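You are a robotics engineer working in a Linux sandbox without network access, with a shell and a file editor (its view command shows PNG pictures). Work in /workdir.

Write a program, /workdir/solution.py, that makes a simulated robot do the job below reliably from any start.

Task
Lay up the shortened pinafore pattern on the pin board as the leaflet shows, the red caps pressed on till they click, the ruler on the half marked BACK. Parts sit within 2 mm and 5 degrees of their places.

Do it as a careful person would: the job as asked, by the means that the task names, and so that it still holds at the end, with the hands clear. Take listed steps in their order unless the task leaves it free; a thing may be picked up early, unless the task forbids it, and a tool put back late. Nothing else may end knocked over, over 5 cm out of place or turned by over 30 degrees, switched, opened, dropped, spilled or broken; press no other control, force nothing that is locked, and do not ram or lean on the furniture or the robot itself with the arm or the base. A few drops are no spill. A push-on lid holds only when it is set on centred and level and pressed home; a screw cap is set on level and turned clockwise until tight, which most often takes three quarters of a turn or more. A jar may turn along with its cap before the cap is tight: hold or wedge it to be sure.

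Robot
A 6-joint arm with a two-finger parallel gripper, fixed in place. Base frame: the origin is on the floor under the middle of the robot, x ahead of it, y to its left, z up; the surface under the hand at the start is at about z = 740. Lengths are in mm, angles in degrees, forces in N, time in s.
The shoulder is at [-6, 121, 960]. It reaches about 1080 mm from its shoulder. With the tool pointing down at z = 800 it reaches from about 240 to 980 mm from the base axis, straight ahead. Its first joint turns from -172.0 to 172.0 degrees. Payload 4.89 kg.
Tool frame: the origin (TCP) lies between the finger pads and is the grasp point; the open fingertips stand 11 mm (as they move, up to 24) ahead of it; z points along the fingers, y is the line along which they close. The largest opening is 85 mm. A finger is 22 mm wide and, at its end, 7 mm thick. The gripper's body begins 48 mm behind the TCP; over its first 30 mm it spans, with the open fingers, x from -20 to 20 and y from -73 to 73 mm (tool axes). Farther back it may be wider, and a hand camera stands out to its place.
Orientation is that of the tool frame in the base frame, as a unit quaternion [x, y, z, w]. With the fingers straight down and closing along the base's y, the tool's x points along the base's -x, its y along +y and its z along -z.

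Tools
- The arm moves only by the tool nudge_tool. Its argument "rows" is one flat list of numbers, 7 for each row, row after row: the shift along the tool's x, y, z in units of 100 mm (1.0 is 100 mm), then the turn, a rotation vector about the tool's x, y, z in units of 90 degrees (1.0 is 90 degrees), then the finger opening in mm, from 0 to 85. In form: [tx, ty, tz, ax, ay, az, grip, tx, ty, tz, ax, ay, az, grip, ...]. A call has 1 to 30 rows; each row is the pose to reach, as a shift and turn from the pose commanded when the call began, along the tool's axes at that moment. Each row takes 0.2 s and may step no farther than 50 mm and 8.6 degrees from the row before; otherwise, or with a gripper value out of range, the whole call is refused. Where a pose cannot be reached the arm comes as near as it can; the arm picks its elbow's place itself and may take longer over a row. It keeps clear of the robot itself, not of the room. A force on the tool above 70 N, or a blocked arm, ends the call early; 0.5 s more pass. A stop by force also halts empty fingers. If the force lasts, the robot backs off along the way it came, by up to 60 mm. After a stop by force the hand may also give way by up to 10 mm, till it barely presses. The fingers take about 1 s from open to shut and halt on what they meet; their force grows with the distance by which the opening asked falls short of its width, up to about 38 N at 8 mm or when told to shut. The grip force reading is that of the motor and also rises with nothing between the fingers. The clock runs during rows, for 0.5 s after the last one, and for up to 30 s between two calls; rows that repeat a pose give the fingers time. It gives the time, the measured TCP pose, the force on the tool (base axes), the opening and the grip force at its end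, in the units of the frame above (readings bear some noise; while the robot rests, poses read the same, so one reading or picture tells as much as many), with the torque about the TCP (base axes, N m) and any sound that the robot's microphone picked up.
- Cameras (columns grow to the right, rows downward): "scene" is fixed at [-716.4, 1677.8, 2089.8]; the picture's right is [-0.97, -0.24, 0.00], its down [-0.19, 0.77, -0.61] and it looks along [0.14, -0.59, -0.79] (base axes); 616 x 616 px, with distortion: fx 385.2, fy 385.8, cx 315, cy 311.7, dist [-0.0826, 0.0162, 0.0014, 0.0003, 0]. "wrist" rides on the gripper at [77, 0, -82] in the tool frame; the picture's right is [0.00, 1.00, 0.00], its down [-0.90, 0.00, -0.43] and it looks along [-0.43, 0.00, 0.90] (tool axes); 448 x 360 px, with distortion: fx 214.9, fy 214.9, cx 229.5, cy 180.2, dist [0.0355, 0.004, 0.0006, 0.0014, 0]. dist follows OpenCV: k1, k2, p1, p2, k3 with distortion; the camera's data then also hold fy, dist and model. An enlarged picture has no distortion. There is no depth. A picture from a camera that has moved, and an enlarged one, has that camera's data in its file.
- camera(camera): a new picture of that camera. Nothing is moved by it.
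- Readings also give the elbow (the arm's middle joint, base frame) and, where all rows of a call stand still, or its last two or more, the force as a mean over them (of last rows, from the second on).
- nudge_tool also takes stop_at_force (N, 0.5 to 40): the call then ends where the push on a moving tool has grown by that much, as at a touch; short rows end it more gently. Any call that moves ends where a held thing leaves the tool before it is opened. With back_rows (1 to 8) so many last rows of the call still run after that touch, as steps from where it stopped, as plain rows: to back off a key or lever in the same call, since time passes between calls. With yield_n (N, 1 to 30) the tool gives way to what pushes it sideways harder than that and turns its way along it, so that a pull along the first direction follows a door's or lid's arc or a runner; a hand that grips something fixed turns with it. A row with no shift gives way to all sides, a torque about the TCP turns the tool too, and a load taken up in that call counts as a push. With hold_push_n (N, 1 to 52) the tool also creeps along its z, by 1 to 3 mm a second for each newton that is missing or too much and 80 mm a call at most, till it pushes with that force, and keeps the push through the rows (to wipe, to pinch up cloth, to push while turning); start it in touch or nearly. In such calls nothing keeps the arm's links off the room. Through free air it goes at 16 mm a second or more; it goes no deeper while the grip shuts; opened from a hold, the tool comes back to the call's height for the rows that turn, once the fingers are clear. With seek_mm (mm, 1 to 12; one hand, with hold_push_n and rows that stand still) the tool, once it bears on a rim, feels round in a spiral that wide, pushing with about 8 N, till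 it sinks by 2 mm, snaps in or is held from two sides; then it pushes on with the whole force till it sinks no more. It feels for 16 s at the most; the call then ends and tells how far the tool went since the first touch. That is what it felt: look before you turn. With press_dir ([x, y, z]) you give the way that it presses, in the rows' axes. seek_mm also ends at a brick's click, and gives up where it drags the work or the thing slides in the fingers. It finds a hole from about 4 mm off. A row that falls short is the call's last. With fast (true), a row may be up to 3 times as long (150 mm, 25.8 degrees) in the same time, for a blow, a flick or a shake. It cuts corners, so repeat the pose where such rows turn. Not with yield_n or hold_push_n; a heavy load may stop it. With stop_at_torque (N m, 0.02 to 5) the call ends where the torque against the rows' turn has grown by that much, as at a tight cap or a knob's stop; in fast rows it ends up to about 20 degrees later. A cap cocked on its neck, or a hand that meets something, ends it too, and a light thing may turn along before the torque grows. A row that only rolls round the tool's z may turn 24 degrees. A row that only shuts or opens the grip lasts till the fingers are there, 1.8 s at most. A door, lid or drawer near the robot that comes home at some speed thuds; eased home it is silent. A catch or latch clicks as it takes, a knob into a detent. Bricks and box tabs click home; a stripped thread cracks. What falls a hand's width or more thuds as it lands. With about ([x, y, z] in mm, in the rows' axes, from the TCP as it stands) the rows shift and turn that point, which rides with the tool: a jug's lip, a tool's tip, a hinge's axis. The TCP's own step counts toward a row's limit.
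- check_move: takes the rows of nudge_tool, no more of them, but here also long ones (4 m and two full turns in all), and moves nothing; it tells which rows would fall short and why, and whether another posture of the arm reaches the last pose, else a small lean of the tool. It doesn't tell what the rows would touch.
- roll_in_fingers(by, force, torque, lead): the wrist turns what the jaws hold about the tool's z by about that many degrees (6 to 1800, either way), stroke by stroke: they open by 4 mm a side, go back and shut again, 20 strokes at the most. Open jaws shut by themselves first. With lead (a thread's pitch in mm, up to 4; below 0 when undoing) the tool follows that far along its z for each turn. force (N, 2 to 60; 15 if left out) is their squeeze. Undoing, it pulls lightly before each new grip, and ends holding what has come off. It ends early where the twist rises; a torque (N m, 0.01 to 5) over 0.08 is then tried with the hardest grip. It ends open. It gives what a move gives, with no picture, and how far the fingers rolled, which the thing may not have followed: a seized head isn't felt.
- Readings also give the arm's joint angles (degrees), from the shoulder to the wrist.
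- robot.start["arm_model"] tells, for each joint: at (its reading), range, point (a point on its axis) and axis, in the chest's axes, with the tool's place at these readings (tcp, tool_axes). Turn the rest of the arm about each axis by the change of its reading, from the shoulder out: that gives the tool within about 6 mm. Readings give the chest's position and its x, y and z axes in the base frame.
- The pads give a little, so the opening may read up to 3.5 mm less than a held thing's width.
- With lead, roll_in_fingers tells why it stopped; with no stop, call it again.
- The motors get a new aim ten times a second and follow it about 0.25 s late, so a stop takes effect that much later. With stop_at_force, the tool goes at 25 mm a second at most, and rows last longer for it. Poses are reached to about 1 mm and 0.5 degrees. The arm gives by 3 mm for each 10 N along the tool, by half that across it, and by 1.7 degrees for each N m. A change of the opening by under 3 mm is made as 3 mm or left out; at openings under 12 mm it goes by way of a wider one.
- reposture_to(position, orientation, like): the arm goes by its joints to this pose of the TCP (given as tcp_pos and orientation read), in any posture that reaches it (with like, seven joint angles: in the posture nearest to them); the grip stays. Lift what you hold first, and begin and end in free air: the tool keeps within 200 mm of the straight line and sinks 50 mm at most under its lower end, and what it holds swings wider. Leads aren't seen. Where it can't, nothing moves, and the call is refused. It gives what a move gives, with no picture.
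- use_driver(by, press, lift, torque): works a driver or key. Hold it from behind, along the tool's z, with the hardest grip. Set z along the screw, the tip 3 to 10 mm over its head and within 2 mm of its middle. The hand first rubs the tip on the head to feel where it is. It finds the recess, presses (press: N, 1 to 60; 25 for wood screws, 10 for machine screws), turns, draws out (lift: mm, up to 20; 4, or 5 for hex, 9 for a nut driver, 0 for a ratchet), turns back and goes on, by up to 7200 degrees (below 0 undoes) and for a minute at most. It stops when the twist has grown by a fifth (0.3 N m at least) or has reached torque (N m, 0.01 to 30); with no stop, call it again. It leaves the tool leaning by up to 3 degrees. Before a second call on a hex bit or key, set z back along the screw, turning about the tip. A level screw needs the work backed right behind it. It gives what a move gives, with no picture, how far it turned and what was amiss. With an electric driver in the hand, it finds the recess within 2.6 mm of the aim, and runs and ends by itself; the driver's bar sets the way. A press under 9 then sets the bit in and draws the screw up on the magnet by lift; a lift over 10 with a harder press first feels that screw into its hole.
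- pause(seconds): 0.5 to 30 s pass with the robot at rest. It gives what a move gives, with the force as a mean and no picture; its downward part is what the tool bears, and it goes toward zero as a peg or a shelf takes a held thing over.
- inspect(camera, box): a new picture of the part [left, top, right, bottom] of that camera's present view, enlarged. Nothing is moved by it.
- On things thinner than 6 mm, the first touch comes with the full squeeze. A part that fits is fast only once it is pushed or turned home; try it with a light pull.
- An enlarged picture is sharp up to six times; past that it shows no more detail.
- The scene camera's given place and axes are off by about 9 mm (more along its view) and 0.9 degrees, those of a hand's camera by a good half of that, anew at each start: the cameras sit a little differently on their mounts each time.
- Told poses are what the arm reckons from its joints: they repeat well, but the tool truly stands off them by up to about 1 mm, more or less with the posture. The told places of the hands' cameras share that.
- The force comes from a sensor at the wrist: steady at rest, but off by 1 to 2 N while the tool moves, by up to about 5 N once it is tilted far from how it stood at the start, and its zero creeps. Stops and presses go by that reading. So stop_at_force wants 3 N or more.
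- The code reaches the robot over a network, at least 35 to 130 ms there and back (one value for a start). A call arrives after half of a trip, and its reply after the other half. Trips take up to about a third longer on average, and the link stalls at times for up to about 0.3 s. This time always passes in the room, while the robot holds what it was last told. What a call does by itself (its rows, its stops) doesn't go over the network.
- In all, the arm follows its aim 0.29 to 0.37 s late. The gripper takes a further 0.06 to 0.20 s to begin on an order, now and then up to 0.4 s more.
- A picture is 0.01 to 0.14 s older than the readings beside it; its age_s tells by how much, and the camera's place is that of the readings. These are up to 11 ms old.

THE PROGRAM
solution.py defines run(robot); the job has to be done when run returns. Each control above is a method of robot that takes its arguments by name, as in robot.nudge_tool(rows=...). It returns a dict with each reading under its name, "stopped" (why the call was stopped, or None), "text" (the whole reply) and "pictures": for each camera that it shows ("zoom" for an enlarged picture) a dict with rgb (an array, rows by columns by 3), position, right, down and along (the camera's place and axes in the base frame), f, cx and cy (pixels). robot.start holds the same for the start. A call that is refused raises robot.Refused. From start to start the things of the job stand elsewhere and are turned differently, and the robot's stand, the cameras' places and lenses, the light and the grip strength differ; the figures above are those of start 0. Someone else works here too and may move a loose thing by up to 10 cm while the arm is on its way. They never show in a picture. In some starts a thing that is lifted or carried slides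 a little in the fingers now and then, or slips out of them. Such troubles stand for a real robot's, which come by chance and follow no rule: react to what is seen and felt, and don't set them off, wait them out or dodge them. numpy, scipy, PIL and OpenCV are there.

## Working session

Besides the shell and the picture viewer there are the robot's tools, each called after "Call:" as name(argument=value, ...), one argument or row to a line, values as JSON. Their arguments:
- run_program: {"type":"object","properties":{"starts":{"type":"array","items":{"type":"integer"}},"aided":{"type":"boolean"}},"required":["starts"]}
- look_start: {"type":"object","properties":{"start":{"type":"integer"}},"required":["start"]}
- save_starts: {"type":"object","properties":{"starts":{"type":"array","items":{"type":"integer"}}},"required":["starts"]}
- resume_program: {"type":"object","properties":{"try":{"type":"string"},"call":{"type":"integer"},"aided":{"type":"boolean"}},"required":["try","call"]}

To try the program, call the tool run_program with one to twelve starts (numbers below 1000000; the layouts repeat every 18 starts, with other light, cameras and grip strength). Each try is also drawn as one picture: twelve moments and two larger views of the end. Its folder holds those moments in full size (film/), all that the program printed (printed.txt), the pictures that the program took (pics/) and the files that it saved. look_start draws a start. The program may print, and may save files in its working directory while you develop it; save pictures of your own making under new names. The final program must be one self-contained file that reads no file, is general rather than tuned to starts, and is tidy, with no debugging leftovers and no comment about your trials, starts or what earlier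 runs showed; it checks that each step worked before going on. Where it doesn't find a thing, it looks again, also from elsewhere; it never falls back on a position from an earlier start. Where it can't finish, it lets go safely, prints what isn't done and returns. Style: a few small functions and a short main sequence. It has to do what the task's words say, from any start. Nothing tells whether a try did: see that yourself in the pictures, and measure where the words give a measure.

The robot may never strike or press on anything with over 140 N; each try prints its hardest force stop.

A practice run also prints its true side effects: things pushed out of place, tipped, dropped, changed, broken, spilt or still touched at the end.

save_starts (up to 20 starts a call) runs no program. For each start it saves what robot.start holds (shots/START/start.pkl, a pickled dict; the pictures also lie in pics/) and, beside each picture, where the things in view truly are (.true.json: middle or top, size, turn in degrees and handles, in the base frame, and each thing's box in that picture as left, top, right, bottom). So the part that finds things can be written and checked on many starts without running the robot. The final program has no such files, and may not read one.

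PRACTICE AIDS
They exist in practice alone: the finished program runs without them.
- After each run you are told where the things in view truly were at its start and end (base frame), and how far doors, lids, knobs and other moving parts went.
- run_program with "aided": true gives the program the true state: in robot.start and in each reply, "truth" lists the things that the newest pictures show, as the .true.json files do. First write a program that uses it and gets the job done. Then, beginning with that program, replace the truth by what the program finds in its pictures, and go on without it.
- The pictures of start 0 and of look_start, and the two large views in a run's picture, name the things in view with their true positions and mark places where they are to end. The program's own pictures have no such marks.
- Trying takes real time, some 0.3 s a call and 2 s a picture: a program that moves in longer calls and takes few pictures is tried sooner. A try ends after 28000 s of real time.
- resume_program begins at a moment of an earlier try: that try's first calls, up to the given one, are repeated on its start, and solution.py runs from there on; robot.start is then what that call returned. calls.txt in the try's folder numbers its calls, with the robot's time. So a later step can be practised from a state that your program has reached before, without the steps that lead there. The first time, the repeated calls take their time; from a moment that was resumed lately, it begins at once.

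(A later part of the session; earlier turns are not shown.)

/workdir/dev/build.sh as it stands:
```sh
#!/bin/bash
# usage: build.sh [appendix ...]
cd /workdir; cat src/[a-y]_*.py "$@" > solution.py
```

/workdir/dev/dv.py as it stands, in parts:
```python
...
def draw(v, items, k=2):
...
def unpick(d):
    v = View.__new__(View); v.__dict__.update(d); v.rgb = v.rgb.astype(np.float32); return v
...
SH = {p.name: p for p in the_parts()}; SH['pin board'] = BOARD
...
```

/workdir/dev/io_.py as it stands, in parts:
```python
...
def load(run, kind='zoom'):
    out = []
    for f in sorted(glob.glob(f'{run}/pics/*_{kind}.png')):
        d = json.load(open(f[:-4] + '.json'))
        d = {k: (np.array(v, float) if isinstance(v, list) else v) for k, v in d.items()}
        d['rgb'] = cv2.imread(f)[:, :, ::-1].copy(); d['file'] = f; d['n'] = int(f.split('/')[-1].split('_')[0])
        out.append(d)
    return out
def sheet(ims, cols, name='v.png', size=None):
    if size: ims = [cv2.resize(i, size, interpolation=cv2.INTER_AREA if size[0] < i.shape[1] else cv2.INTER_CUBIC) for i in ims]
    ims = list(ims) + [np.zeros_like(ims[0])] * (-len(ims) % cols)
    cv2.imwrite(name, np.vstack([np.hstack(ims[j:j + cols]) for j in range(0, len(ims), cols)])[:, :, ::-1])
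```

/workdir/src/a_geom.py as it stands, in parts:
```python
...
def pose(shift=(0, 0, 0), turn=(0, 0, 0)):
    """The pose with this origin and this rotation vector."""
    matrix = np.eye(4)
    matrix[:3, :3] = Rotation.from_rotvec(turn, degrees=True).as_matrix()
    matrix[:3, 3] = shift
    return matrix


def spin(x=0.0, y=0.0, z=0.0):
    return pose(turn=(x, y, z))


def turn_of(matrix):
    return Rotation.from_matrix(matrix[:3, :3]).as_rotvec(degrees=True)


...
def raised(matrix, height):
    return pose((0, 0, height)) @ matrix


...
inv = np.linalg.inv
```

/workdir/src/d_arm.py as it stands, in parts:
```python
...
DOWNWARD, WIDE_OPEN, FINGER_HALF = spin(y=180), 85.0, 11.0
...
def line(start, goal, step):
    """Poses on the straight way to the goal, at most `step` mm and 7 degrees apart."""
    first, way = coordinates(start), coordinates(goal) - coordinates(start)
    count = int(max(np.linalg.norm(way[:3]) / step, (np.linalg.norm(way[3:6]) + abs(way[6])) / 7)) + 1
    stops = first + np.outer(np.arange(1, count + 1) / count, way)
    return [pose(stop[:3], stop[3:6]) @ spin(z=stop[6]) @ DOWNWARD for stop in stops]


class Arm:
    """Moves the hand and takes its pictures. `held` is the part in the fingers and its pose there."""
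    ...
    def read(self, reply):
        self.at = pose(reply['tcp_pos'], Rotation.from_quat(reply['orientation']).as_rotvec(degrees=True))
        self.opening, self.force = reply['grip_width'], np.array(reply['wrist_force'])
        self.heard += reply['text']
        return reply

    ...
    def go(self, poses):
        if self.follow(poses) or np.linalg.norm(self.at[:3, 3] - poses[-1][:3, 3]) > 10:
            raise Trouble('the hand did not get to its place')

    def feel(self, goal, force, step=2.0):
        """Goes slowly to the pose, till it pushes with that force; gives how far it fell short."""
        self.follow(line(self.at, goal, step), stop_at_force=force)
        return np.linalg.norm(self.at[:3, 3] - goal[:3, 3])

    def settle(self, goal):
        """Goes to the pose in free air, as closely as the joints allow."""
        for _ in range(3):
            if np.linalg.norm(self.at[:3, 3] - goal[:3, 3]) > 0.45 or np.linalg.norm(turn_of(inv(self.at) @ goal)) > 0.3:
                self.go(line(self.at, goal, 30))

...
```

```bash
cd /workdir && cat runs/016_start6/trace.txt; ls runs/016_start6 runs/016_start6/film; cat dev/io_.py
```

```text
[27] board [645.67 260.28 749.83   0.05   0.17 -90.81] mount [-0.47  4.52 -2.43  0.47 -0.39  0.55]
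[72] survey [('back bodice', [707.0, 41.0]), ('front bodice', [707.0, 477.0]), ('front skirt', [545.0, 497.0]), ('bar', [433.0, -211.0]), ('back side strip', [703.0, -49.0]), ('back skirt', [443.0, -77.0]), ('bar', [397.0, 565.0]), ('front side strip', [751.0, 625.0]), ('seam ruler', [705.0, -109.0]), ('cap', [296.0, 600.0]), ('cap', [560.0, 32.0]), ('cap', [581.0, -221.0]), ('cap', [580.0, 674.0])]
[72] == front bodice
[78]    fit#0 front bodice views [24, 25] share 0.79 at [706.13 478.6  751.44] tilt 0.6 vs start [-0.68 -0.74 -1.25  0.05  0.56  0.63]
[78]   pick front bodice at [706.1 478.6 751.4] tilt 1 lean 0 w 15/27 tooltilt 1 j6 12 st 694 -> [689. 287. 762.]
[84]    feel 5: short 0.4 d [ 0.18  0.3  -0.13] F [ 0.4 -0.5  0.1]
[85]    grip 7 -> 14.7 F [ 0.  -0.2  0.4]
[86]    feel 15: short 0.4 d [-0.1  0.1 -0.4] F [ 0.6  0.5 -0.4]
[93]    fit#1 front bodice views [27] share 1.00 at [689.87 288.16 806.32] tilt 1.2 vs start [-1.37  0.69 -0.9  -0.2  -0.62  0.53]
[94]    board#2 True share 0.92 [645.61 260.99 750.26 -90.8 ]
[99]    fit#3 front bodice views [29] share 1.00 at [688.2  286.98 807.09] tilt 0.3 vs start [ 0.32  0.25 -0.16  0.05 -0.13 -0.06]
[100]    board#4 True share 0.90 [645.73 260.73 750.25 -90.8 ]
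[104]    feel 5: short 3.6 d [-0.52 -0.17  3.55] F [ 0.3 -0.1  0.3]
[105]    grip 27 -> 27.6 F [0.5 0.1 0.3]
[113]    board#5 True share 0.59 [644.83 261.21 750.74 -90.92]
[113]    fit#6 front bodice views [31, 32] share 0.75 at [688.96 287.3  765.07] tilt 0.7 vs start [ 0.18  0.99  2.32  0.17 -0.82  0.1 ]
[113]   in place front bodice [ 0.18  0.99  2.32  0.17 -0.82  0.1 ]
[113] == back bodice
[119]    fit#7 back bodice views [33, 34] share 0.84 at [706.49  42.56 751.43] tilt 0.2 vs start [-0.32 -0.23 -1.86  0.06  0.24  0.18]
[119]   pick back bodice at [706.5  42.6 751.4] tilt 0 lean 0 w 15/27 tooltilt 0 j6 -7 st 537 -> [687. 234. 763.]
[127]    feel 5: short 0.4 d [0.35 0.06 0.17] F [-0.2 -0.1  0.5]
[128]    grip 7 -> 14.7 F [ 0.2 -0.7  0.5]
[129]    feel 15: short 0.3 d [ 0.2 -0.2 -0.1] F [ 0.3 -0.5 -0.6]
[133]    fit#8 back bodice views [36] share 0.99 at [687.3  235.14 806.68] tilt 0.7 vs start [-0.81  0.45 -0.76 -0.09 -0.92  0.19]
[134]    board#9 True share 0.93 [646.21 260.72 750.93 -90.8 ]
[139]    fit#10 back bodice views [38] share 0.99 at [687.82 233.15 808.14] tilt 0.6 vs start [ 0.06 -0.08 -0.16  0.05  0.22  0.05]
[140]    board#11 True share 0.86 [646.23 260.46 750.92 -90.78]
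[145]    feel 5: short 3.2 d [ 0.24 -0.14  3.23] F [ 0.  -0.2  0.5]
[146]    grip 27 -> 27.1 F [-0.1  0.   0.2]
[154]    board#12 True share 0.66 [646.52 261.4  750.57 -91.07]
[154]    fit#13 back bodice views [40, 41] share 0.79 at [688.14 233.03 765.35] tilt 0.4 vs start [ 0.55 -0.58  2.9   0.28  0.26 -0.07]
[154]   in place back bodice [ 0.55 -0.58  2.9   0.28  0.26 -0.07]
[154] == front skirt
[160]    fit#14 front skirt views [42, 43] share 0.75 at [546.41 497.83 749.82] tilt 0.1 vs start [-0.53  0.99 -0.01  0.07 -0.09  1.19]
[160]   pick front skirt at [546.4 497.8 749.8] tilt 0 lean 0 w 15/27 tooltilt 0 j6 17 st 586 -> [580. 313. 763.]
[168]    feel 5: short 0.4 d [-0.28  0.32  0.09] F [-0.2 -0.1  0.3]
[169]    grip 7 -> 14.7 F [-0.3  0.1  0.4]
[170]    feel 15: short 0.4 d [-0.1 -0.1  0.4] F [ 0.2  0.  -0.9]
[177]    fit#15 front skirt views [45] share 1.00 at [578.4  314.9  808.17] tilt 2.4 vs start [-1.43 -1.51  0.85 -2.19 -0.33 -0.74]
[178]    board#16 True share 0.89 [645.49 259.45 750.36 -90.87]
[181]    fit#17 front skirt views [47] share 1.00 at [579.11 310.28 808.4 ] tilt 0.4 vs start [ 0.06  0.43  0.05 -0.08 -0.09 -0.01]
[182]    board#18 True share 0.96 [645.91 259.17 750.39 -90.81]
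[186]    feel 5: short 21.1 d [-0.88  0.44 21.11] F [-0.2  0.1 -0.1]
[187]    feel 15: short 1.2 d [ 0.5  -1.1   0.01] F [-0.5  0.1 -0.3]
[193]    fit#19 front skirt views [49] share 1.00 at [580.97 310.07 807.59] tilt 4.9 vs start [ 0.5   1.11  0.4   4.6  -1.92 -1.24]
[194]    board#20 True share 0.96 [645.57 259.46 750.34 -90.85]
[199]    fit#21 front skirt views [51] share 1.00 at [578.36 310.03 806.88] tilt 0.2 vs start [-0.17  0.48 -0.13 -0.18  0.1   0.05]
[200]    board#22 True share 0.90 [645.5  259.28 750.34 -90.79]
[205]    feel 5: short 3.6 d [-0.02  0.37  3.54] F [-0.2  0.4  0.5]
[206]    grip 27 -> 26.9 F [-0.4  0.1 -0.1]
[214]    board#23 True share 0.71 [644.52 259.74 750.67 -90.8 ]
[214]    fit#24 front skirt views [53, 54] share 0.70 at [578.38 310.51 764.81] tilt 0.6 vs start [ 0.12  0.54  1.95  0.53 -0.57  0.33]
[214]   in place front skirt [ 0.12  0.54  1.95  0.53 -0.57  0.33]
[214] == back skirt
[220]    fit#25 back skirt views [55, 56] share 0.77 at [444.68 -77.31 746.94] tilt 5.9 vs start [-1.04 -0.55 -1.96 -5.74  1.41 -2.51]
[220]   pick back skirt at [444.7 -77.3 746.9] tilt 6 lean 0 w 15/27 tooltilt 6 j6 20 st 245 -> [576. 211. 763.]
[228]    feel 5: short 0.7 d [-0.56  0.    0.42] F [ 0.  -0.4  0.2]
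[229]    grip 7 -> 14.7 F [ 0.1 -0.6  0.6]
[230]    feel 15: short 0.9 d [ 0.1 -0.9  0. ] F [ 0.  -0.3 -1.2]
[235]    fit#26 back skirt views [58] share 0.99 at [576.24 211.8  808.35] tilt 0.1 vs start [-1.31 -0.27  0.72  0.28  0.08 -0.19]
[236]    board#27 True share 0.96 [646.7  259.78 750.7  -90.79]
[241]    fit#28 back skirt views [60] share 0.84 at [576.53 211.07 808.52] tilt 8.0 vs start [-0.55 -1.93  0.43 -6.21  4.03  0.75]
[242]    board#29 True share 0.92 [646.44 259.6  750.57 -90.8 ]
[246]    fit#30 back skirt views [62] share 0.86 at [578.72 210.46 808.02] tilt 0.5 vs start [-0.18  0.11  0.23 -0.51  0.12 -0.02]
[247]    board#31 True share 0.93 [646.41 260.07 750.29 -90.82]
[251]    feel 5: short 20.5 d [-0.59 -0.49 20.46] F [-0.1 -0.5  0.5]
[252]    feel 15: short 0.8 d [ 0.8   0.1  -0.14] F [ 0.1 -0.4 -0.3]
[258]    fit#32 back skirt views [64] share 0.78 at [578.79 213.3  807.97] tilt 5.7 vs start [-1.69  0.45  0.15  1.21  5.5   0.43]
[259]    board#33 True share 0.95 [646.37 259.93 750.2  -90.82]
[264]    fit#34 back skirt views [66] share 0.74 at [578.32 211.24 809.9 ] tilt 4.6 vs start [-0.48 -0.02  2.67 -0.96  4.48  0.32]
[265]    board#35 True share 0.94 [646.49 260.28 750.28 -90.8 ]
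[270]    fit#36 back skirt views [68] share 0.75 at [578.45 211.02 806.68] tilt 0.6 vs start [ 0.26  0.05 -0.07  0.4   0.12  0.04]
[271]    board#37 True share 0.97 [646.49 260.25 750.33 -90.8 ]
[275]    feel 5: short 23.9 d [-0.22  0.07 23.89] F [-0.3 -1.1  0.6]
[276]    feel 15: short 0.3 d [ 0.2  -0.1   0.19] F [ 0.  -0.5 -0.8]
[281]    fit#38 back skirt views [70] share 0.80 at [579.2  213.62 801.64] tilt 6.1 vs start [-2.22  0.68 -5.73  6.29  0.79 -2.52]
[282]    board#39 True share 0.94 [646.37 260.48 750.25 -90.78]
[285]    fit#40 back skirt views [72] share 0.80 at [578.42 211.36 806.41] tilt 0.5 vs start [-0.02 -0.09 -0.49  0.23  0.18 -0.29]
[286]    board#41 True share 0.97 [646.52 260.2  750.2  -90.74]
[290]    feel 5: short 21.4 d [-0.01  0.11 21.37] F [-0.1 -0.3  0.1]
[291]    feel 15: short 0.3 d [-0.1   0.3  -0.13] F [-0.3 -0.5 -0.5]
[291] TROUBLE in put_on_pins the back skirt does not go down on its pins
[294]    feel 4: short 0.8 d [0.41 0.31 0.59] F [-0.2 -0.2  1.2]
[295]    grip 24.5 -> 24.4 F [-0.3  0.   0.4]
[304]    fit#42 back skirt views [74, 75] share 0.77 at [376.91 319.76 739.83] tilt 4.2 vs start [-0.22 -0.38  0.41 -2.14 -3.64 -0.66]
[304]   pick back skirt at [376.9 319.8 739.8] tilt 4 lean 0 w 15/27 tooltilt 4 j6 53 st 355 -> [578. 211. 762.]
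[312]    feel 5: short 0.6 d [-0.23  0.37 -0.44] F [ 0.3 -0.2  0. ]
[313]    grip 7 -> 14.5 F [-0.2 -0.1  0. ]
[314]    feel 15: short 0.5 d [-0.1 -0.2  0.4] F [ 0.1 -0.1 -0.8]
[321]    fit#43 back skirt views [77] share 0.98 at [579.95 211.54 808.49] tilt 4.2 vs start [-1.26  1.35  2.05  0.33  4.03  0.9 ]
[322]    board#44 True share 0.82 [646.62 259.18 750.6  -90.68]
[327]    fit#45 back skirt views [79] share 0.97 at [578.13 210.32 807.89] tilt 0.4 vs start [-0.41 -0.49  0.   -0.34 -0.13 -0.21]
[328]    board#46 True share 0.92 [646.6  259.51 750.63 -90.61]
[332]    feel 5: short 3.4 d [-0.41 -0.08  3.4 ] F [ 0.4 -0.2  1. ]
[333]    grip 27 -> 26.9 F [ 0.1 -0.4 -0.1]
[341]    board#47 True share 0.72 [646.16 259.77 750.67 -91.04]
[341]    fit#48 back skirt views [81, 82] share 0.74 at [579.03 210.97 764.38] tilt 0.1 vs start [-0.02  1.16  1.75 -0.04 -0.19 -0.14]
[341]   in place back skirt [-0.02  1.16  1.75 -0.04 -0.19 -0.14]
[341] == front side strip
[347]    fit#49 front side strip views [83, 84] share 0.83 at [751.13 626.56 751.01] tilt 0.4 vs start [-0.26  0.07  0.84 -0.19  0.39 -0.04]
[347]   pick front side strip at [751.1 626.6 751. ] tilt 0 lean 10 w 15/27 tooltilt 10 j6 50 st 800 -> [638. 363. 763.]
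[355]    feel 5: short 0.4 d [0.3  0.12 0.17] F [ 0.1 -0.2  0.6]
[356]    grip 7 -> 14.7 F [-0.2 -0.1  0.8]
[357]    feel 15: short 0.8 d [ 0.1  0.2 -0.8] F [ 0.  -0.5 -0.7]
[364]    fit#50 front side strip views [86] share 0.85 at [636.36 364.67 807.98] tilt 4.7 vs start [-0.99 -1.78  0.1   2.16  4.06 -0.06]
[365]    board#51 True share 0.89 [644.19 260.09 750.51 -90.67]
[370]    fit#52 front side strip views [88] share 0.81 at [635.48 363.24 806.88] tilt 1.0 vs start [-0.13  0.01 -0.41  0.81 -0.7  -0.45]
[371]    board#53 True share 0.92 [644.32 260.09 750.45 -90.69]
[376]    fit#54 front side strip views [90] share 0.85 at [636.08 363.63 807.95] tilt 0.5 vs start [ 0.17  0.07  0.18 -0.15  0.13  0.11]
[377]    board#55 True share 0.91 [644.48 260.04 750.35 -90.72]
[381]    feel 5: short 5.1 d [-0.27 -0.2   5.05] F [-0.7  0.  -0.5]
[382]    feel 15: short 0.5 d [-0.3   0.3  -0.35] F [-0.1  0.5 -0.9]
[388]    fit#56 front side strip views [92] share 0.88 at [636.33 361.98 807.14] tilt 1.8 vs start [ 0.24  0.15  0.11  0.97 -1.46 -0.23]
[389]    board#57 True share 0.93 [644.05 260.09 750.43 -90.79]
[394]    fit#58 front side strip views [94] share 0.84 at [635.19 363.06 808.48] tilt 0.2 vs start [-0.    0.09  0.25 -0.1  -0.    0.05]
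[395]    board#59 True share 0.97 [644.42 260.1  750.4  -90.67]
[397]    feel 5: short 9.6 d [-0.37  1.01  9.55] F [-0.8  0.6 -0.3]
[398]    feel 15: short 0.6 d [ 0.4  -0.4   0.05] F [-0.4  0.6 -1.2]
[404]    fit#60 front side strip views [96] share 0.78 at [635.79 361.9  807.14] tilt 6.5 vs start [ 1.79  1.13 -0.2   3.47 -5.38 -0.94]
[405]    board#61 True share 0.92 [644.27 260.01 750.38 -90.79]
[408]    fit#62 front side strip views [98] share 0.82 at [635.72 363.28 807.17] tilt 0.4 vs start [-0.23  0.17 -0.34 -0.21  0.32  0.01]
[409]    board#63 True share 0.91 [644.41 260.04 750.38 -90.73]
[413]    feel 5: short 4.7 d [-0.04 -0.17  4.66] F [-0.4  0.5 -0.2]
[414]    grip 27 -> 27.6 F [-0.5  1.1 -0.5]
[422]    board#64 True share 0.75 [644.11 260.09 750.67 -91.03]
[422]    fit#65 front side strip views [100, 101] share 0.79 at [635.67 364.14 767.02] tilt 0.4 vs start [-0.91 -0.11  4.14 -0.34  0.05  0.36]
[422]   in place front side strip [-0.91 -0.11  4.14 -0.34  0.05  0.36]
[428]    fit#66 front side strip views [102, 103] share 0.79 at [635.77 364.12 766.48] tilt 0.5 vs start [ 0.29 -0.07  0.66 -0.3  -0.45 -0.66]
[428]   pick front side strip at [635.8 364.1 766.5] tilt 1 lean 0 w 15/27 tooltilt 1 j6 -46 st 576 -> [636. 363. 763.]
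[435]    feel 5: short 0.7 d [0.37 0.14 0.63] F [ 0.1 -0.1 -0.2]
[436]    grip 7 -> 14.7 F [-0.1 -0.1 -0.3]
[437]    feel 15: short 0.4 d [ 0.  -0.2 -0.4] F [-0.3  0.3 -0.8]
[444]    fit#67 front side strip views [105] share 0.89 at [634.68 364.35 805.62] tilt 0.4 vs start [-0.24 -0.95 -1.87  0.53 -0.37 -0.75]
[445]    board#68 True share 0.93 [644.53 260.33 750.29 -90.8 ]
[450]    fit#69 front side strip views [107] share 0.90 at [635.75 363.82 807.49] tilt 1.7 vs start [ 0.15  0.15 -0.13  0.22  1.37  0.47]
[451]    board#70 True share 0.92 [644.42 260.32 750.21 -90.8 ]
[456]    feel 5: short 3.5 d [0.13 0.62 3.4 ] F [-0.1 -0.3 -0.1]
[457]    grip 27 -> 27.1 F [ 0.  -0.5 -0.2]
[465]    board#71 True share 0.76 [644.03 260.09 750.53 -91.23]
[465]    fit#72 front side strip views [109, 110] share 0.79 at [635.56 363.98 767.07] tilt 0.4 vs start [-0.71 -0.51  4.35 -0.39 -0.14  0.67]
[465]   in place front side strip [-0.71 -0.51  4.35 -0.39 -0.14  0.67]
[465] TROUBLE in lay_up the front side strip could not be laid up
runs/016_start6:
calls.txt
film
film.png
pics
printed.txt
solution.py
trace.pkl
trace.txt

runs/016_start6/film:
00_0s.png
01_25s.png
02_55s.png
03_86s.png
04_122s.png
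05_154s.png
06_192s.png
07_243s.png
08_306s.png
09_401s.png
10_497s.png
11_593s.png
import json, glob, cv2, numpy as np
def load(run, kind='zoom'):
    out = []
    for f in sorted(glob.glob(f'{run}/pics/*_{kind}.png')):
        d = json.load(open(f[:-4] + '.json'))
        d = {k: (np.array(v, float) if isinstance(v, list) else v) for k, v in d.items()}
        d['rgb'] = cv2.imread(f)[:, :, ::-1].copy(); d['file'] = f; d['n'] = int(f.split('/')[-1].split('_')[0])
        out.append(d)
    return out
def sheet(ims, cols, name='v.png', size=None):
    if size: ims = [cv2.resize(i, size, interpolation=cv2.INTER_AREA if size[0] < i.shape[1] else cv2.INTER_CUBIC) for i in ims]
    ims = list(ims) + [np.zeros_like(ims[0])] * (-len(ims) % cols)
    cv2.imwrite(name, np.vstack([np.hstack(ims[j:j + cols]) for j in range(0, len(ims), cols)])[:, :, ::-1])
```

View /workdir/start0/pics/000_scene.png

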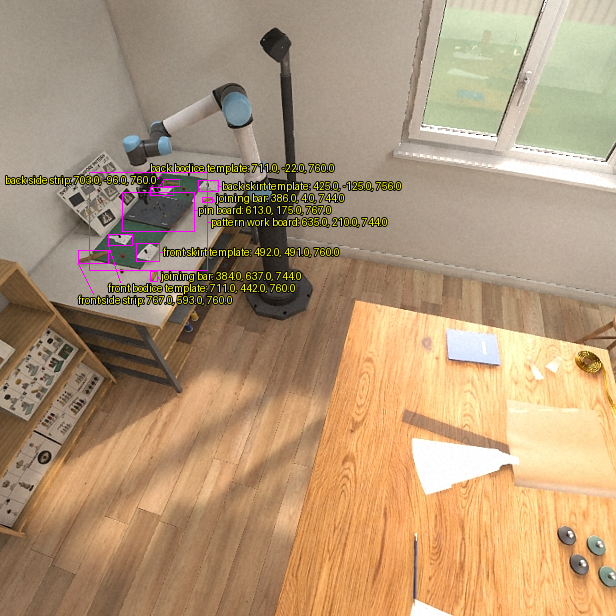

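```bash
cd /workdir && cat > /tmp/a.py <<'E'
exec(open('/workdir/dev/dv.py').read())
d = pickle.load(open('/workdir/runs/016_start6/trace.pkl','rb'))
ims=[]
for i in (26,28,50,65):
    n, vs, at, th = d['fits'][i]
    ims.append(draw(unpick(d['views'][vs[0]]), [(SH[n], at, [(SH[a], b) for a, b in th])], 2))
sheet(ims,2,'v.png',(896,716))
E
python3 /tmp/a.py
```

```text
(no output)
```

View /workdir/v.png

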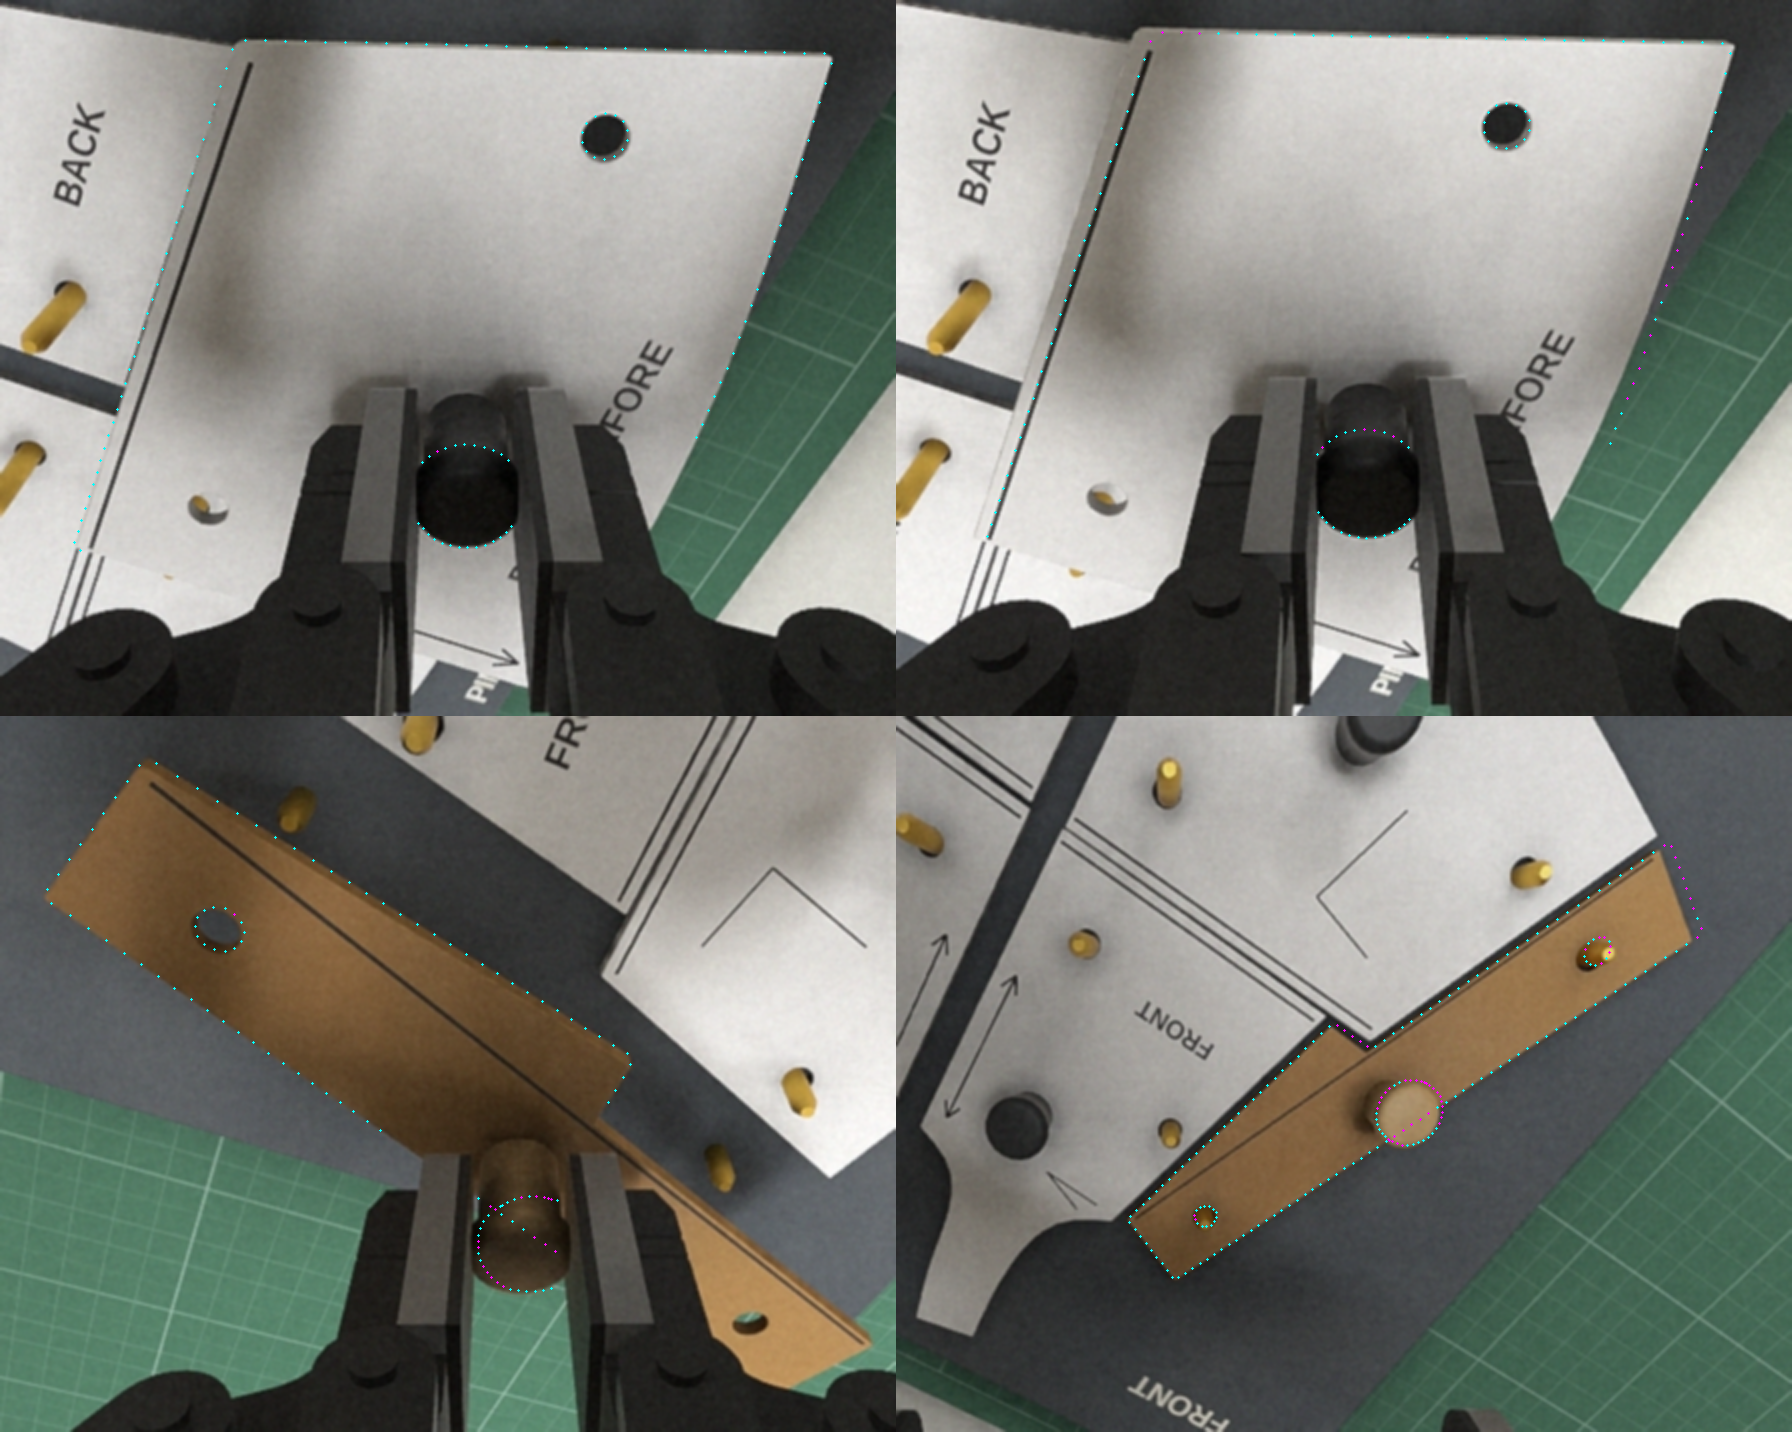

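```bash
cd /workdir && ls shots | head; ls shots/6/pics; head -c 1500 shots/6/pics/*wrist*.true.json; echo; sed -n 1,12p runs/016_start6/calls.txt | cut -c1-250; sed -n 180,190p runs/016_start6/calls.txt | cut -c1-400; ls runs/016_start6/pics | head
```

```text
0
1
10
11
12
13
14
15
16
17
000_scene.json
000_scene.png
000_scene.true.json
000_wrist.json
000_wrist.png
000_wrist.true.json
{"time_s": 0.0, "things": [{"name": "pin board", "centre": [645.0, 260.0, 767.0], "size": [320.0, 250.0, 37.0], "yaw": -90.0, "tilt": 0, "foot_top_z": [749.0, 786.0], "box": [205, 110, 383, 225]}, {"name": "back bodice template", "centre": [711.0, 28.0, 760.0], "size": [74.0, 131.0, 22.0], "yaw": -94.0, "tilt": 0, "foot_top_z": [749.0, 771.0], "box": [158, 171, 194, 224]}, {"name": "back skirt template", "centre": [434.0, -69.0, 756.0], "size": [114.0, 85.0, 22.0], "yaw": 103.0, "tilt": 6, "foot_top_z": [739.0, 772.0], "box": [55, 20, 141, 93]}, {"name": "back side strip", "centre": [703.0, -46.0, 760.0], "size": [78.0, 149.0, 22.0], "yaw": -112.0, "tilt": 0, "foot_top_z": [749.0, 771.0], "box": [131, 165, 154, 220]}, {"name": "joining bar", "centre": [434.0, -212.0, 744.0], "size": [18.0, 56.0, 8.0], "yaw": 27.0, "tilt": 0, "foot_top_z": [740.0, 748.0], "box": [-5, 37, 33, 68]}, {"name": "front bodice template", "centre": [711.0, 492.0, 760.0], "size": [74.0, 131.0, 22.0], "yaw": -86.0, "tilt": 0, "foot_top_z": [749.0, 771.0], "box": [368, 171, 415, 225]}, {"name": "front skirt template", "centre": [553.0, 507.0, 760.0], "size": [114.0, 85.0, 22.0], "yaw": -93.0, "tilt": 0, "foot_top_z": [749.0, 771.0], "box": [383, 100, 463, 149]}, {"name": "front side strip", "centre": [752.0, 629.0, 760.0], "size": [78.0, 149.0, 22.0], "yaw": 143.0, "tilt": 0, "foot_top_z": [749.0, 771.0], "box": [433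, 188, 459, 242]}, {"name": "joining bar", "centre": [397.0, 565.0, 744.0], "size": [18.0
1 1.9 s nudge_tool
2 3.0 s pause
3 3.1 s inspect
4 4.8 s nudge_tool
5 5.9 s pause
6 6.0 s inspect
7 7.6 s nudge_tool
8 8.7 s pause
9 8.8 s inspect
10 11.6 s nudge_tool
11 12.7 s pause
12 12.8 s inspect
180 235.2 s pause
181 235.2 s inspect
182 235.4 s inspect
183 236.4 s nudge_tool
184 237.3 s nudge_tool
185 238.1 s nudge_tool
186 242.8 s nudge_tool
187 244.9 s nudge_tool
188 245.8 s nudge_tool
189 246.9 s nudge_tool
190 247.8 s nudge_tool
000_scene.json
000_scene.png
000_wrist.json
000_wrist.png
003_zoom.json
003_zoom.png
007_zoom.json
007_zoom.png
010_zoom.json
010_zoom.png
```

```bash
cd /workdir
cat > dev/x3.py <<'E'


def run(robot):
    np.set_printoptions(precision=2, suppress=True, linewidth=170)
    arm = Arm(robot)
    rng = np.random.default_rng(0)
    def err(goal): 
        return np.r_[arm.at[:3,3]-goal[:3,3], turn_of(arm.at @ inv(goal))]
    log = {k: [] for k in ('hover','a','b','c','d','e','f')}
    for i in range(10):
        base = pose((rng.uniform(550,720), rng.uniform(150,380), 900)) @ spin(z=rng.uniform(-60,60)) @ DOWNWARD
        arm.go(line(arm.at, raised(base, 20), 35))
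        arm.settle(raised(base, 20)); log['hover'].append(err(raised(base,20)))
        for k, h in zip('abcdef', (10, 6, 3, 0, -3, -20)):
            if i % 2: arm.feel(raised(base, h), 5, 1.5)
            else: arm.go(line(arm.at, raised(base, h), 1.5))
            log[k].append(err(raised(base, h)))
    for k, v in log.items():
        v = np.array(v); print(k, 'rms', np.sqrt((v**2).mean(0)), 'max', abs(v).max(0))
    for i in range(4):
        print(np.array([log[k][i] for k in log]))
E
dev/build.sh dev/x3.py
```

```text
(no output)
```

Call:
run_program(
  starts=[6],
  aided=true,
)

```text
start 6: the program ran to its end; ended at 145 s after 92 calls; force stops 0; side effects: none; picture: runs/017_start6/film.png
truly, at the start (base frame, mm): pin board middle [645.0, 260.0, 767.0], turned -90.0 degrees; back bodice template middle [711.0, 28.0, 760.0], turned -94.0 degrees; back skirt template middle [434.0, -69.0, 756.0], turned 103.0 degrees; back side strip middle [703.0, -46.0, 760.0], turned -112.0 degrees; joining bar middle [434.0, -212.0, 744.0], turned 27.0 degrees; front bodice template middle [711.0, 492.0, 760.0], turned -86.0 degrees; front skirt template middle [553.0, 507.0, 760.0], turned -93.0 degrees; front side strip middle [752.0, 629.0, 760.0], turned 143.0 degrees; joining bar middle [397.0, 565.0, 744.0], turned 169.0 degrees; seam ruler middle [705.0, -108.0, 760.0], turned -90.0 degrees; press cap middle [578.0, -219.0, 749.0], turned -37.0 degrees; press cap middle [556.0, 33.0, 758.0], turned 156.0 degrees; pattern work board middle [635.0, 260.0, 744.0], turned -90.0 degrees
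truly, at the end (base frame, mm): pin board middle [645.0, 260.0, 767.0], turned -90.0 degrees; back bodice template middle [711.0, 28.0, 760.0], turned -94.0 degrees; back skirt template middle [434.0, -69.0, 756.0], turned 103.0 degrees; back side strip middle [703.0, -46.0, 760.0], turned -112.0 degrees; front bodice template middle [711.0, 492.0, 760.0], turned -86.0 degrees; front skirt template middle [553.0, 507.0, 760.0], turned -93.0 degrees; front side strip middle [752.0, 629.0, 760.0], turned 143.0 degrees; joining bar middle [397.0, 565.0, 744.0], turned 169.0 degrees; seam ruler middle [705.0, -108.0, 760.0], turned -90.0 degrees; pattern work board middle [635.0, 260.0, 744.0], turned -90.0 degrees; pattern leaflet middle [915.0, 260.0, 873.0], turned -90.0 degrees
truly, parts that move: brown carton back bottom flap turns from 90 (shut) to 0 (open) degrees: 0 at the start, 0 to 0 on the way, 0 at the end; brown carton left bottom flap turns from 90 (shut) to 0 (open) degrees: 0 at the start, 0 to 0 on the way, 0 at the end; brown carton front bottom flap turns from 90 (shut) to 0 (open) degrees: 0 at the start, 0 to 0 on the way, 0 at the end
hover rms [0.47 0.42 0.33 0.2  0.19 0.14] max [0.89 0.85 0.5  0.36 0.36 0.33]
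a rms [0.63 0.33 0.31 0.23 0.18 0.11] max [1.31 0.63 0.5  0.37 0.36 0.18]
b rms [0.36 0.49 0.39 0.2  0.15 0.26] max [0.59 0.82 0.7  0.34 0.33 0.49]
c rms [0.3  0.47 0.55 0.24 0.3  0.31] max [0.66 0.72 1.1  0.39 0.51 0.53]
d rms [0.54 0.37 0.4  0.19 0.19 0.12] max [0.98 0.57 0.7  0.34 0.37 0.24]
e rms [0.4  0.49 0.23 0.19 0.23 0.13] max [0.68 0.92 0.4  0.35 0.45 0.3 ]
f rms [0.37 0.4  0.33 0.28 0.2  0.1 ] max [0.83 0.72 0.6  0.5  0.47 0.18]
[[ 0.82 -0.85 -0.5  -0.36 -0.2   0.06]
 [-0.68  0.45  0.3   0.1  -0.05  0.06]
 [ 0.32  0.65  0.3   0.1  -0.05  0.06]
 [-0.18 -0.55  0.    0.01  0.51 -0.46]
 [ 0.62 -0.45 -0.2   0.1  -0.05  0.06]
 [-0.68  0.35  0.    0.1  -0.05  0.06]
 [ 0.12  0.45  0.2  -0.31 -0.1   0.06]]
[[ 0.89  0.45 -0.4   0.15 -0.06  0.01]
 [-1.31  0.25  0.5   0.15 -0.06  0.01]
 [ 0.59 -0.65  0.6   0.15 -0.06  0.01]
 [ 0.29  0.55 -0.7  -0.35  0.22  0.01]
 [ 0.39 -0.45  0.3   0.2  -0.16  0.01]
 [-0.51  0.15  0.3   0.2  -0.16  0.01]
 [ 0.19 -0.65 -0.5  -0.5   0.27  0.01]]
[[-0.23 -0.18  0.1   0.22  0.12 -0.08]
 [ 0.77  0.02 -0.3  -0.34 -0.02 -0.08]
 [-0.33  0.82  0.3   0.24 -0.33 -0.08]
 [-0.43 -0.48 -0.1  -0.35  0.1   0.5 ]
 [-0.13 -0.38 -0.1   0.22  0.12 -0.08]
 [ 0.37  0.92 -0.2   0.11  0.12 -0.08]
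 [ 0.27 -0.28  0.1  -0.21 -0.47 -0.08]]
[[-0.06 -0.65  0.   -0.07 -0.36 -0.07]
 [ 0.24  0.45 -0.1   0.37  0.18 -0.07]
 [ 0.44  0.15 -0.2  -0.1   0.06  0.49]
 [-0.66 -0.05  1.1  -0.1   0.06 -0.07]
 [ 0.24  0.45 -0.7  -0.2   0.11 -0.07]
 [ 0.34 -0.75  0.   -0.13 -0.45 -0.07]
 [ 0.04  0.15  0.1   0.21  0.14 -0.07]]
```

```bash
cd /workdir && cat > dev/x3.py <<'E'


def run(robot):
    import pickle
    np.set_printoptions(precision=2, suppress=True, linewidth=170)
    arm = Arm(robot)
    rng = np.random.default_rng(0)
    cmd = [arm.at.copy()]
    log = []
    def to(goal, tag, **k):
        poses = line(cmd[0], goal, 30)
        rows = [float(v) for g in poses for s in [inv(cmd[0]) @ g] for v in (*s[:3,3]/100, *turn_of(s)/90, 85)]
        r = arm.read(robot.nudge_tool(rows=rows, **k)); cmd[0] = goal
        log.append((tag, goal, arm.at, r['orientation'], r['joint angles'] if 'joint angles' in r else None))
        return r
    base = pose((650.3, 260.4, 900.2)) @ spin(z=25) @ DOWNWARD
    r = to(base, 'base'); print(r['text']); print(r.keys())
    for i in range(1, 21): to(pose((0.15*i,0,0)) @ base, 'x')
    for i in range(19, -1, -1): to(pose((0.15*i,0,0)) @ base, 'x')
    for i in range(1, 21): to(pose((0,0,-0.7*i)) @ base, 'z')
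    for i in range(0, 16): to(base @ spin(z=0.1*i), 'rz')
    for i in range(0, 16): to(base @ spin(x=0.1*i), 'rx')
    for i in range(30): to(pose(rng.uniform(-20,20,3)) @ base @ pose(turn=rng.uniform(-2,2,3)), 'rand')
    pickle.dump(log, open('log.pkl','wb'))
E
dev/build.sh dev/x3.py
```

```text
(no output)
```

Call:
run_program(
  starts=[6],
  aided=true,
)

```text
start 6: the program ran to its end; ended at 114 s after 123 calls; force stops 0; side effects: none; picture: runs/018_start6/film.png
truly, at the start (base frame, mm): pin board middle [645.0, 260.0, 767.0], turned -90.0 degrees; back bodice template middle [711.0, 28.0, 760.0], turned -94.0 degrees; back skirt template middle [434.0, -69.0, 756.0], turned 103.0 degrees; back side strip middle [703.0, -46.0, 760.0], turned -112.0 degrees; joining bar middle [434.0, -212.0, 744.0], turned 27.0 degrees; front bodice template middle [711.0, 492.0, 760.0], turned -86.0 degrees; front skirt template middle [553.0, 507.0, 760.0], turned -93.0 degrees; front side strip middle [752.0, 629.0, 760.0], turned 143.0 degrees; joining bar middle [397.0, 565.0, 744.0], turned 169.0 degrees; seam ruler middle [705.0, -108.0, 760.0], turned -90.0 degrees; press cap middle [578.0, -219.0, 749.0], turned -37.0 degrees; press cap middle [556.0, 33.0, 758.0], turned 156.0 degrees; pattern work board middle [635.0, 260.0, 744.0], turned -90.0 degrees
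truly, at the end (base frame, mm): pin board middle [645.0, 260.0, 767.0], turned -90.0 degrees; back bodice template middle [711.0, 28.0, 760.0], turned -94.0 degrees; back skirt template middle [434.0, -69.0, 756.0], turned 103.0 degrees; back side strip middle [703.0, -46.0, 760.0], turned -112.0 degrees; front bodice template middle [711.0, 492.0, 760.0], turned -86.0 degrees; front skirt template middle [553.0, 507.0, 760.0], turned -93.0 degrees; front side strip middle [752.0, 629.0, 760.0], turned 143.0 degrees; joining bar middle [397.0, 565.0, 744.0], turned 169.0 degrees; seam ruler middle [705.0, -108.0, 760.0], turned -90.0 degrees; pattern work board middle [635.0, 260.0, 744.0], turned -90.0 degrees; pattern leaflet middle [915.0, 260.0, 873.0], turned -90.0 degrees
truly, parts that move: brown carton back bottom flap turns from 90 (shut) to 0 (open) degrees: 0 at the start, 0 to 0 on the way, 0 at the end; brown carton front bottom flap turns from 90 (shut) to 0 (open) degrees: 0 at the start, 0 to 0 on the way, 0 at the end; brown carton left bottom flap turns from 90 (shut) to 0 (open) degrees: 0 at the start, 0 to 0 on the way, 0 at the end
time: 2.5
tcp_pos: [650.4, 260.9, 899.5]
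orientation: [-0.218, 0.976, -0.001, -0.003]
wrist_force: [0.2, -0.3, 0.7]
wrist_torque: [0.05, 0.03, 0.01]
grip_width: 85.1
grasp_force: 0.2
joint angles: [11.9, 27.1, 0.0, 93.0, 119.7, 90.1, -13.3]
elbow: [247.8, 47.0, 1337.8]
joints allow a turn about the tool's z of: [180.0, -160.0]
chest position: [-0.1, -0.0, 960.0]
chest axes: [[1.0, 0.0, 0.0], [0.0, 1.0, 0.0], [0.0, 0.0, 1.0]]
dict_keys(['stopped', 'text', 'time', 'tcp_pos', 'orientation', 'wrist_force', 'wrist_torque', 'grip_width', 'grasp_force', 'joint angles', 'elbow', "joints allow a turn about the tool's z of", 'chest position', 'chest axes', 'truth', 'pictures'])
```

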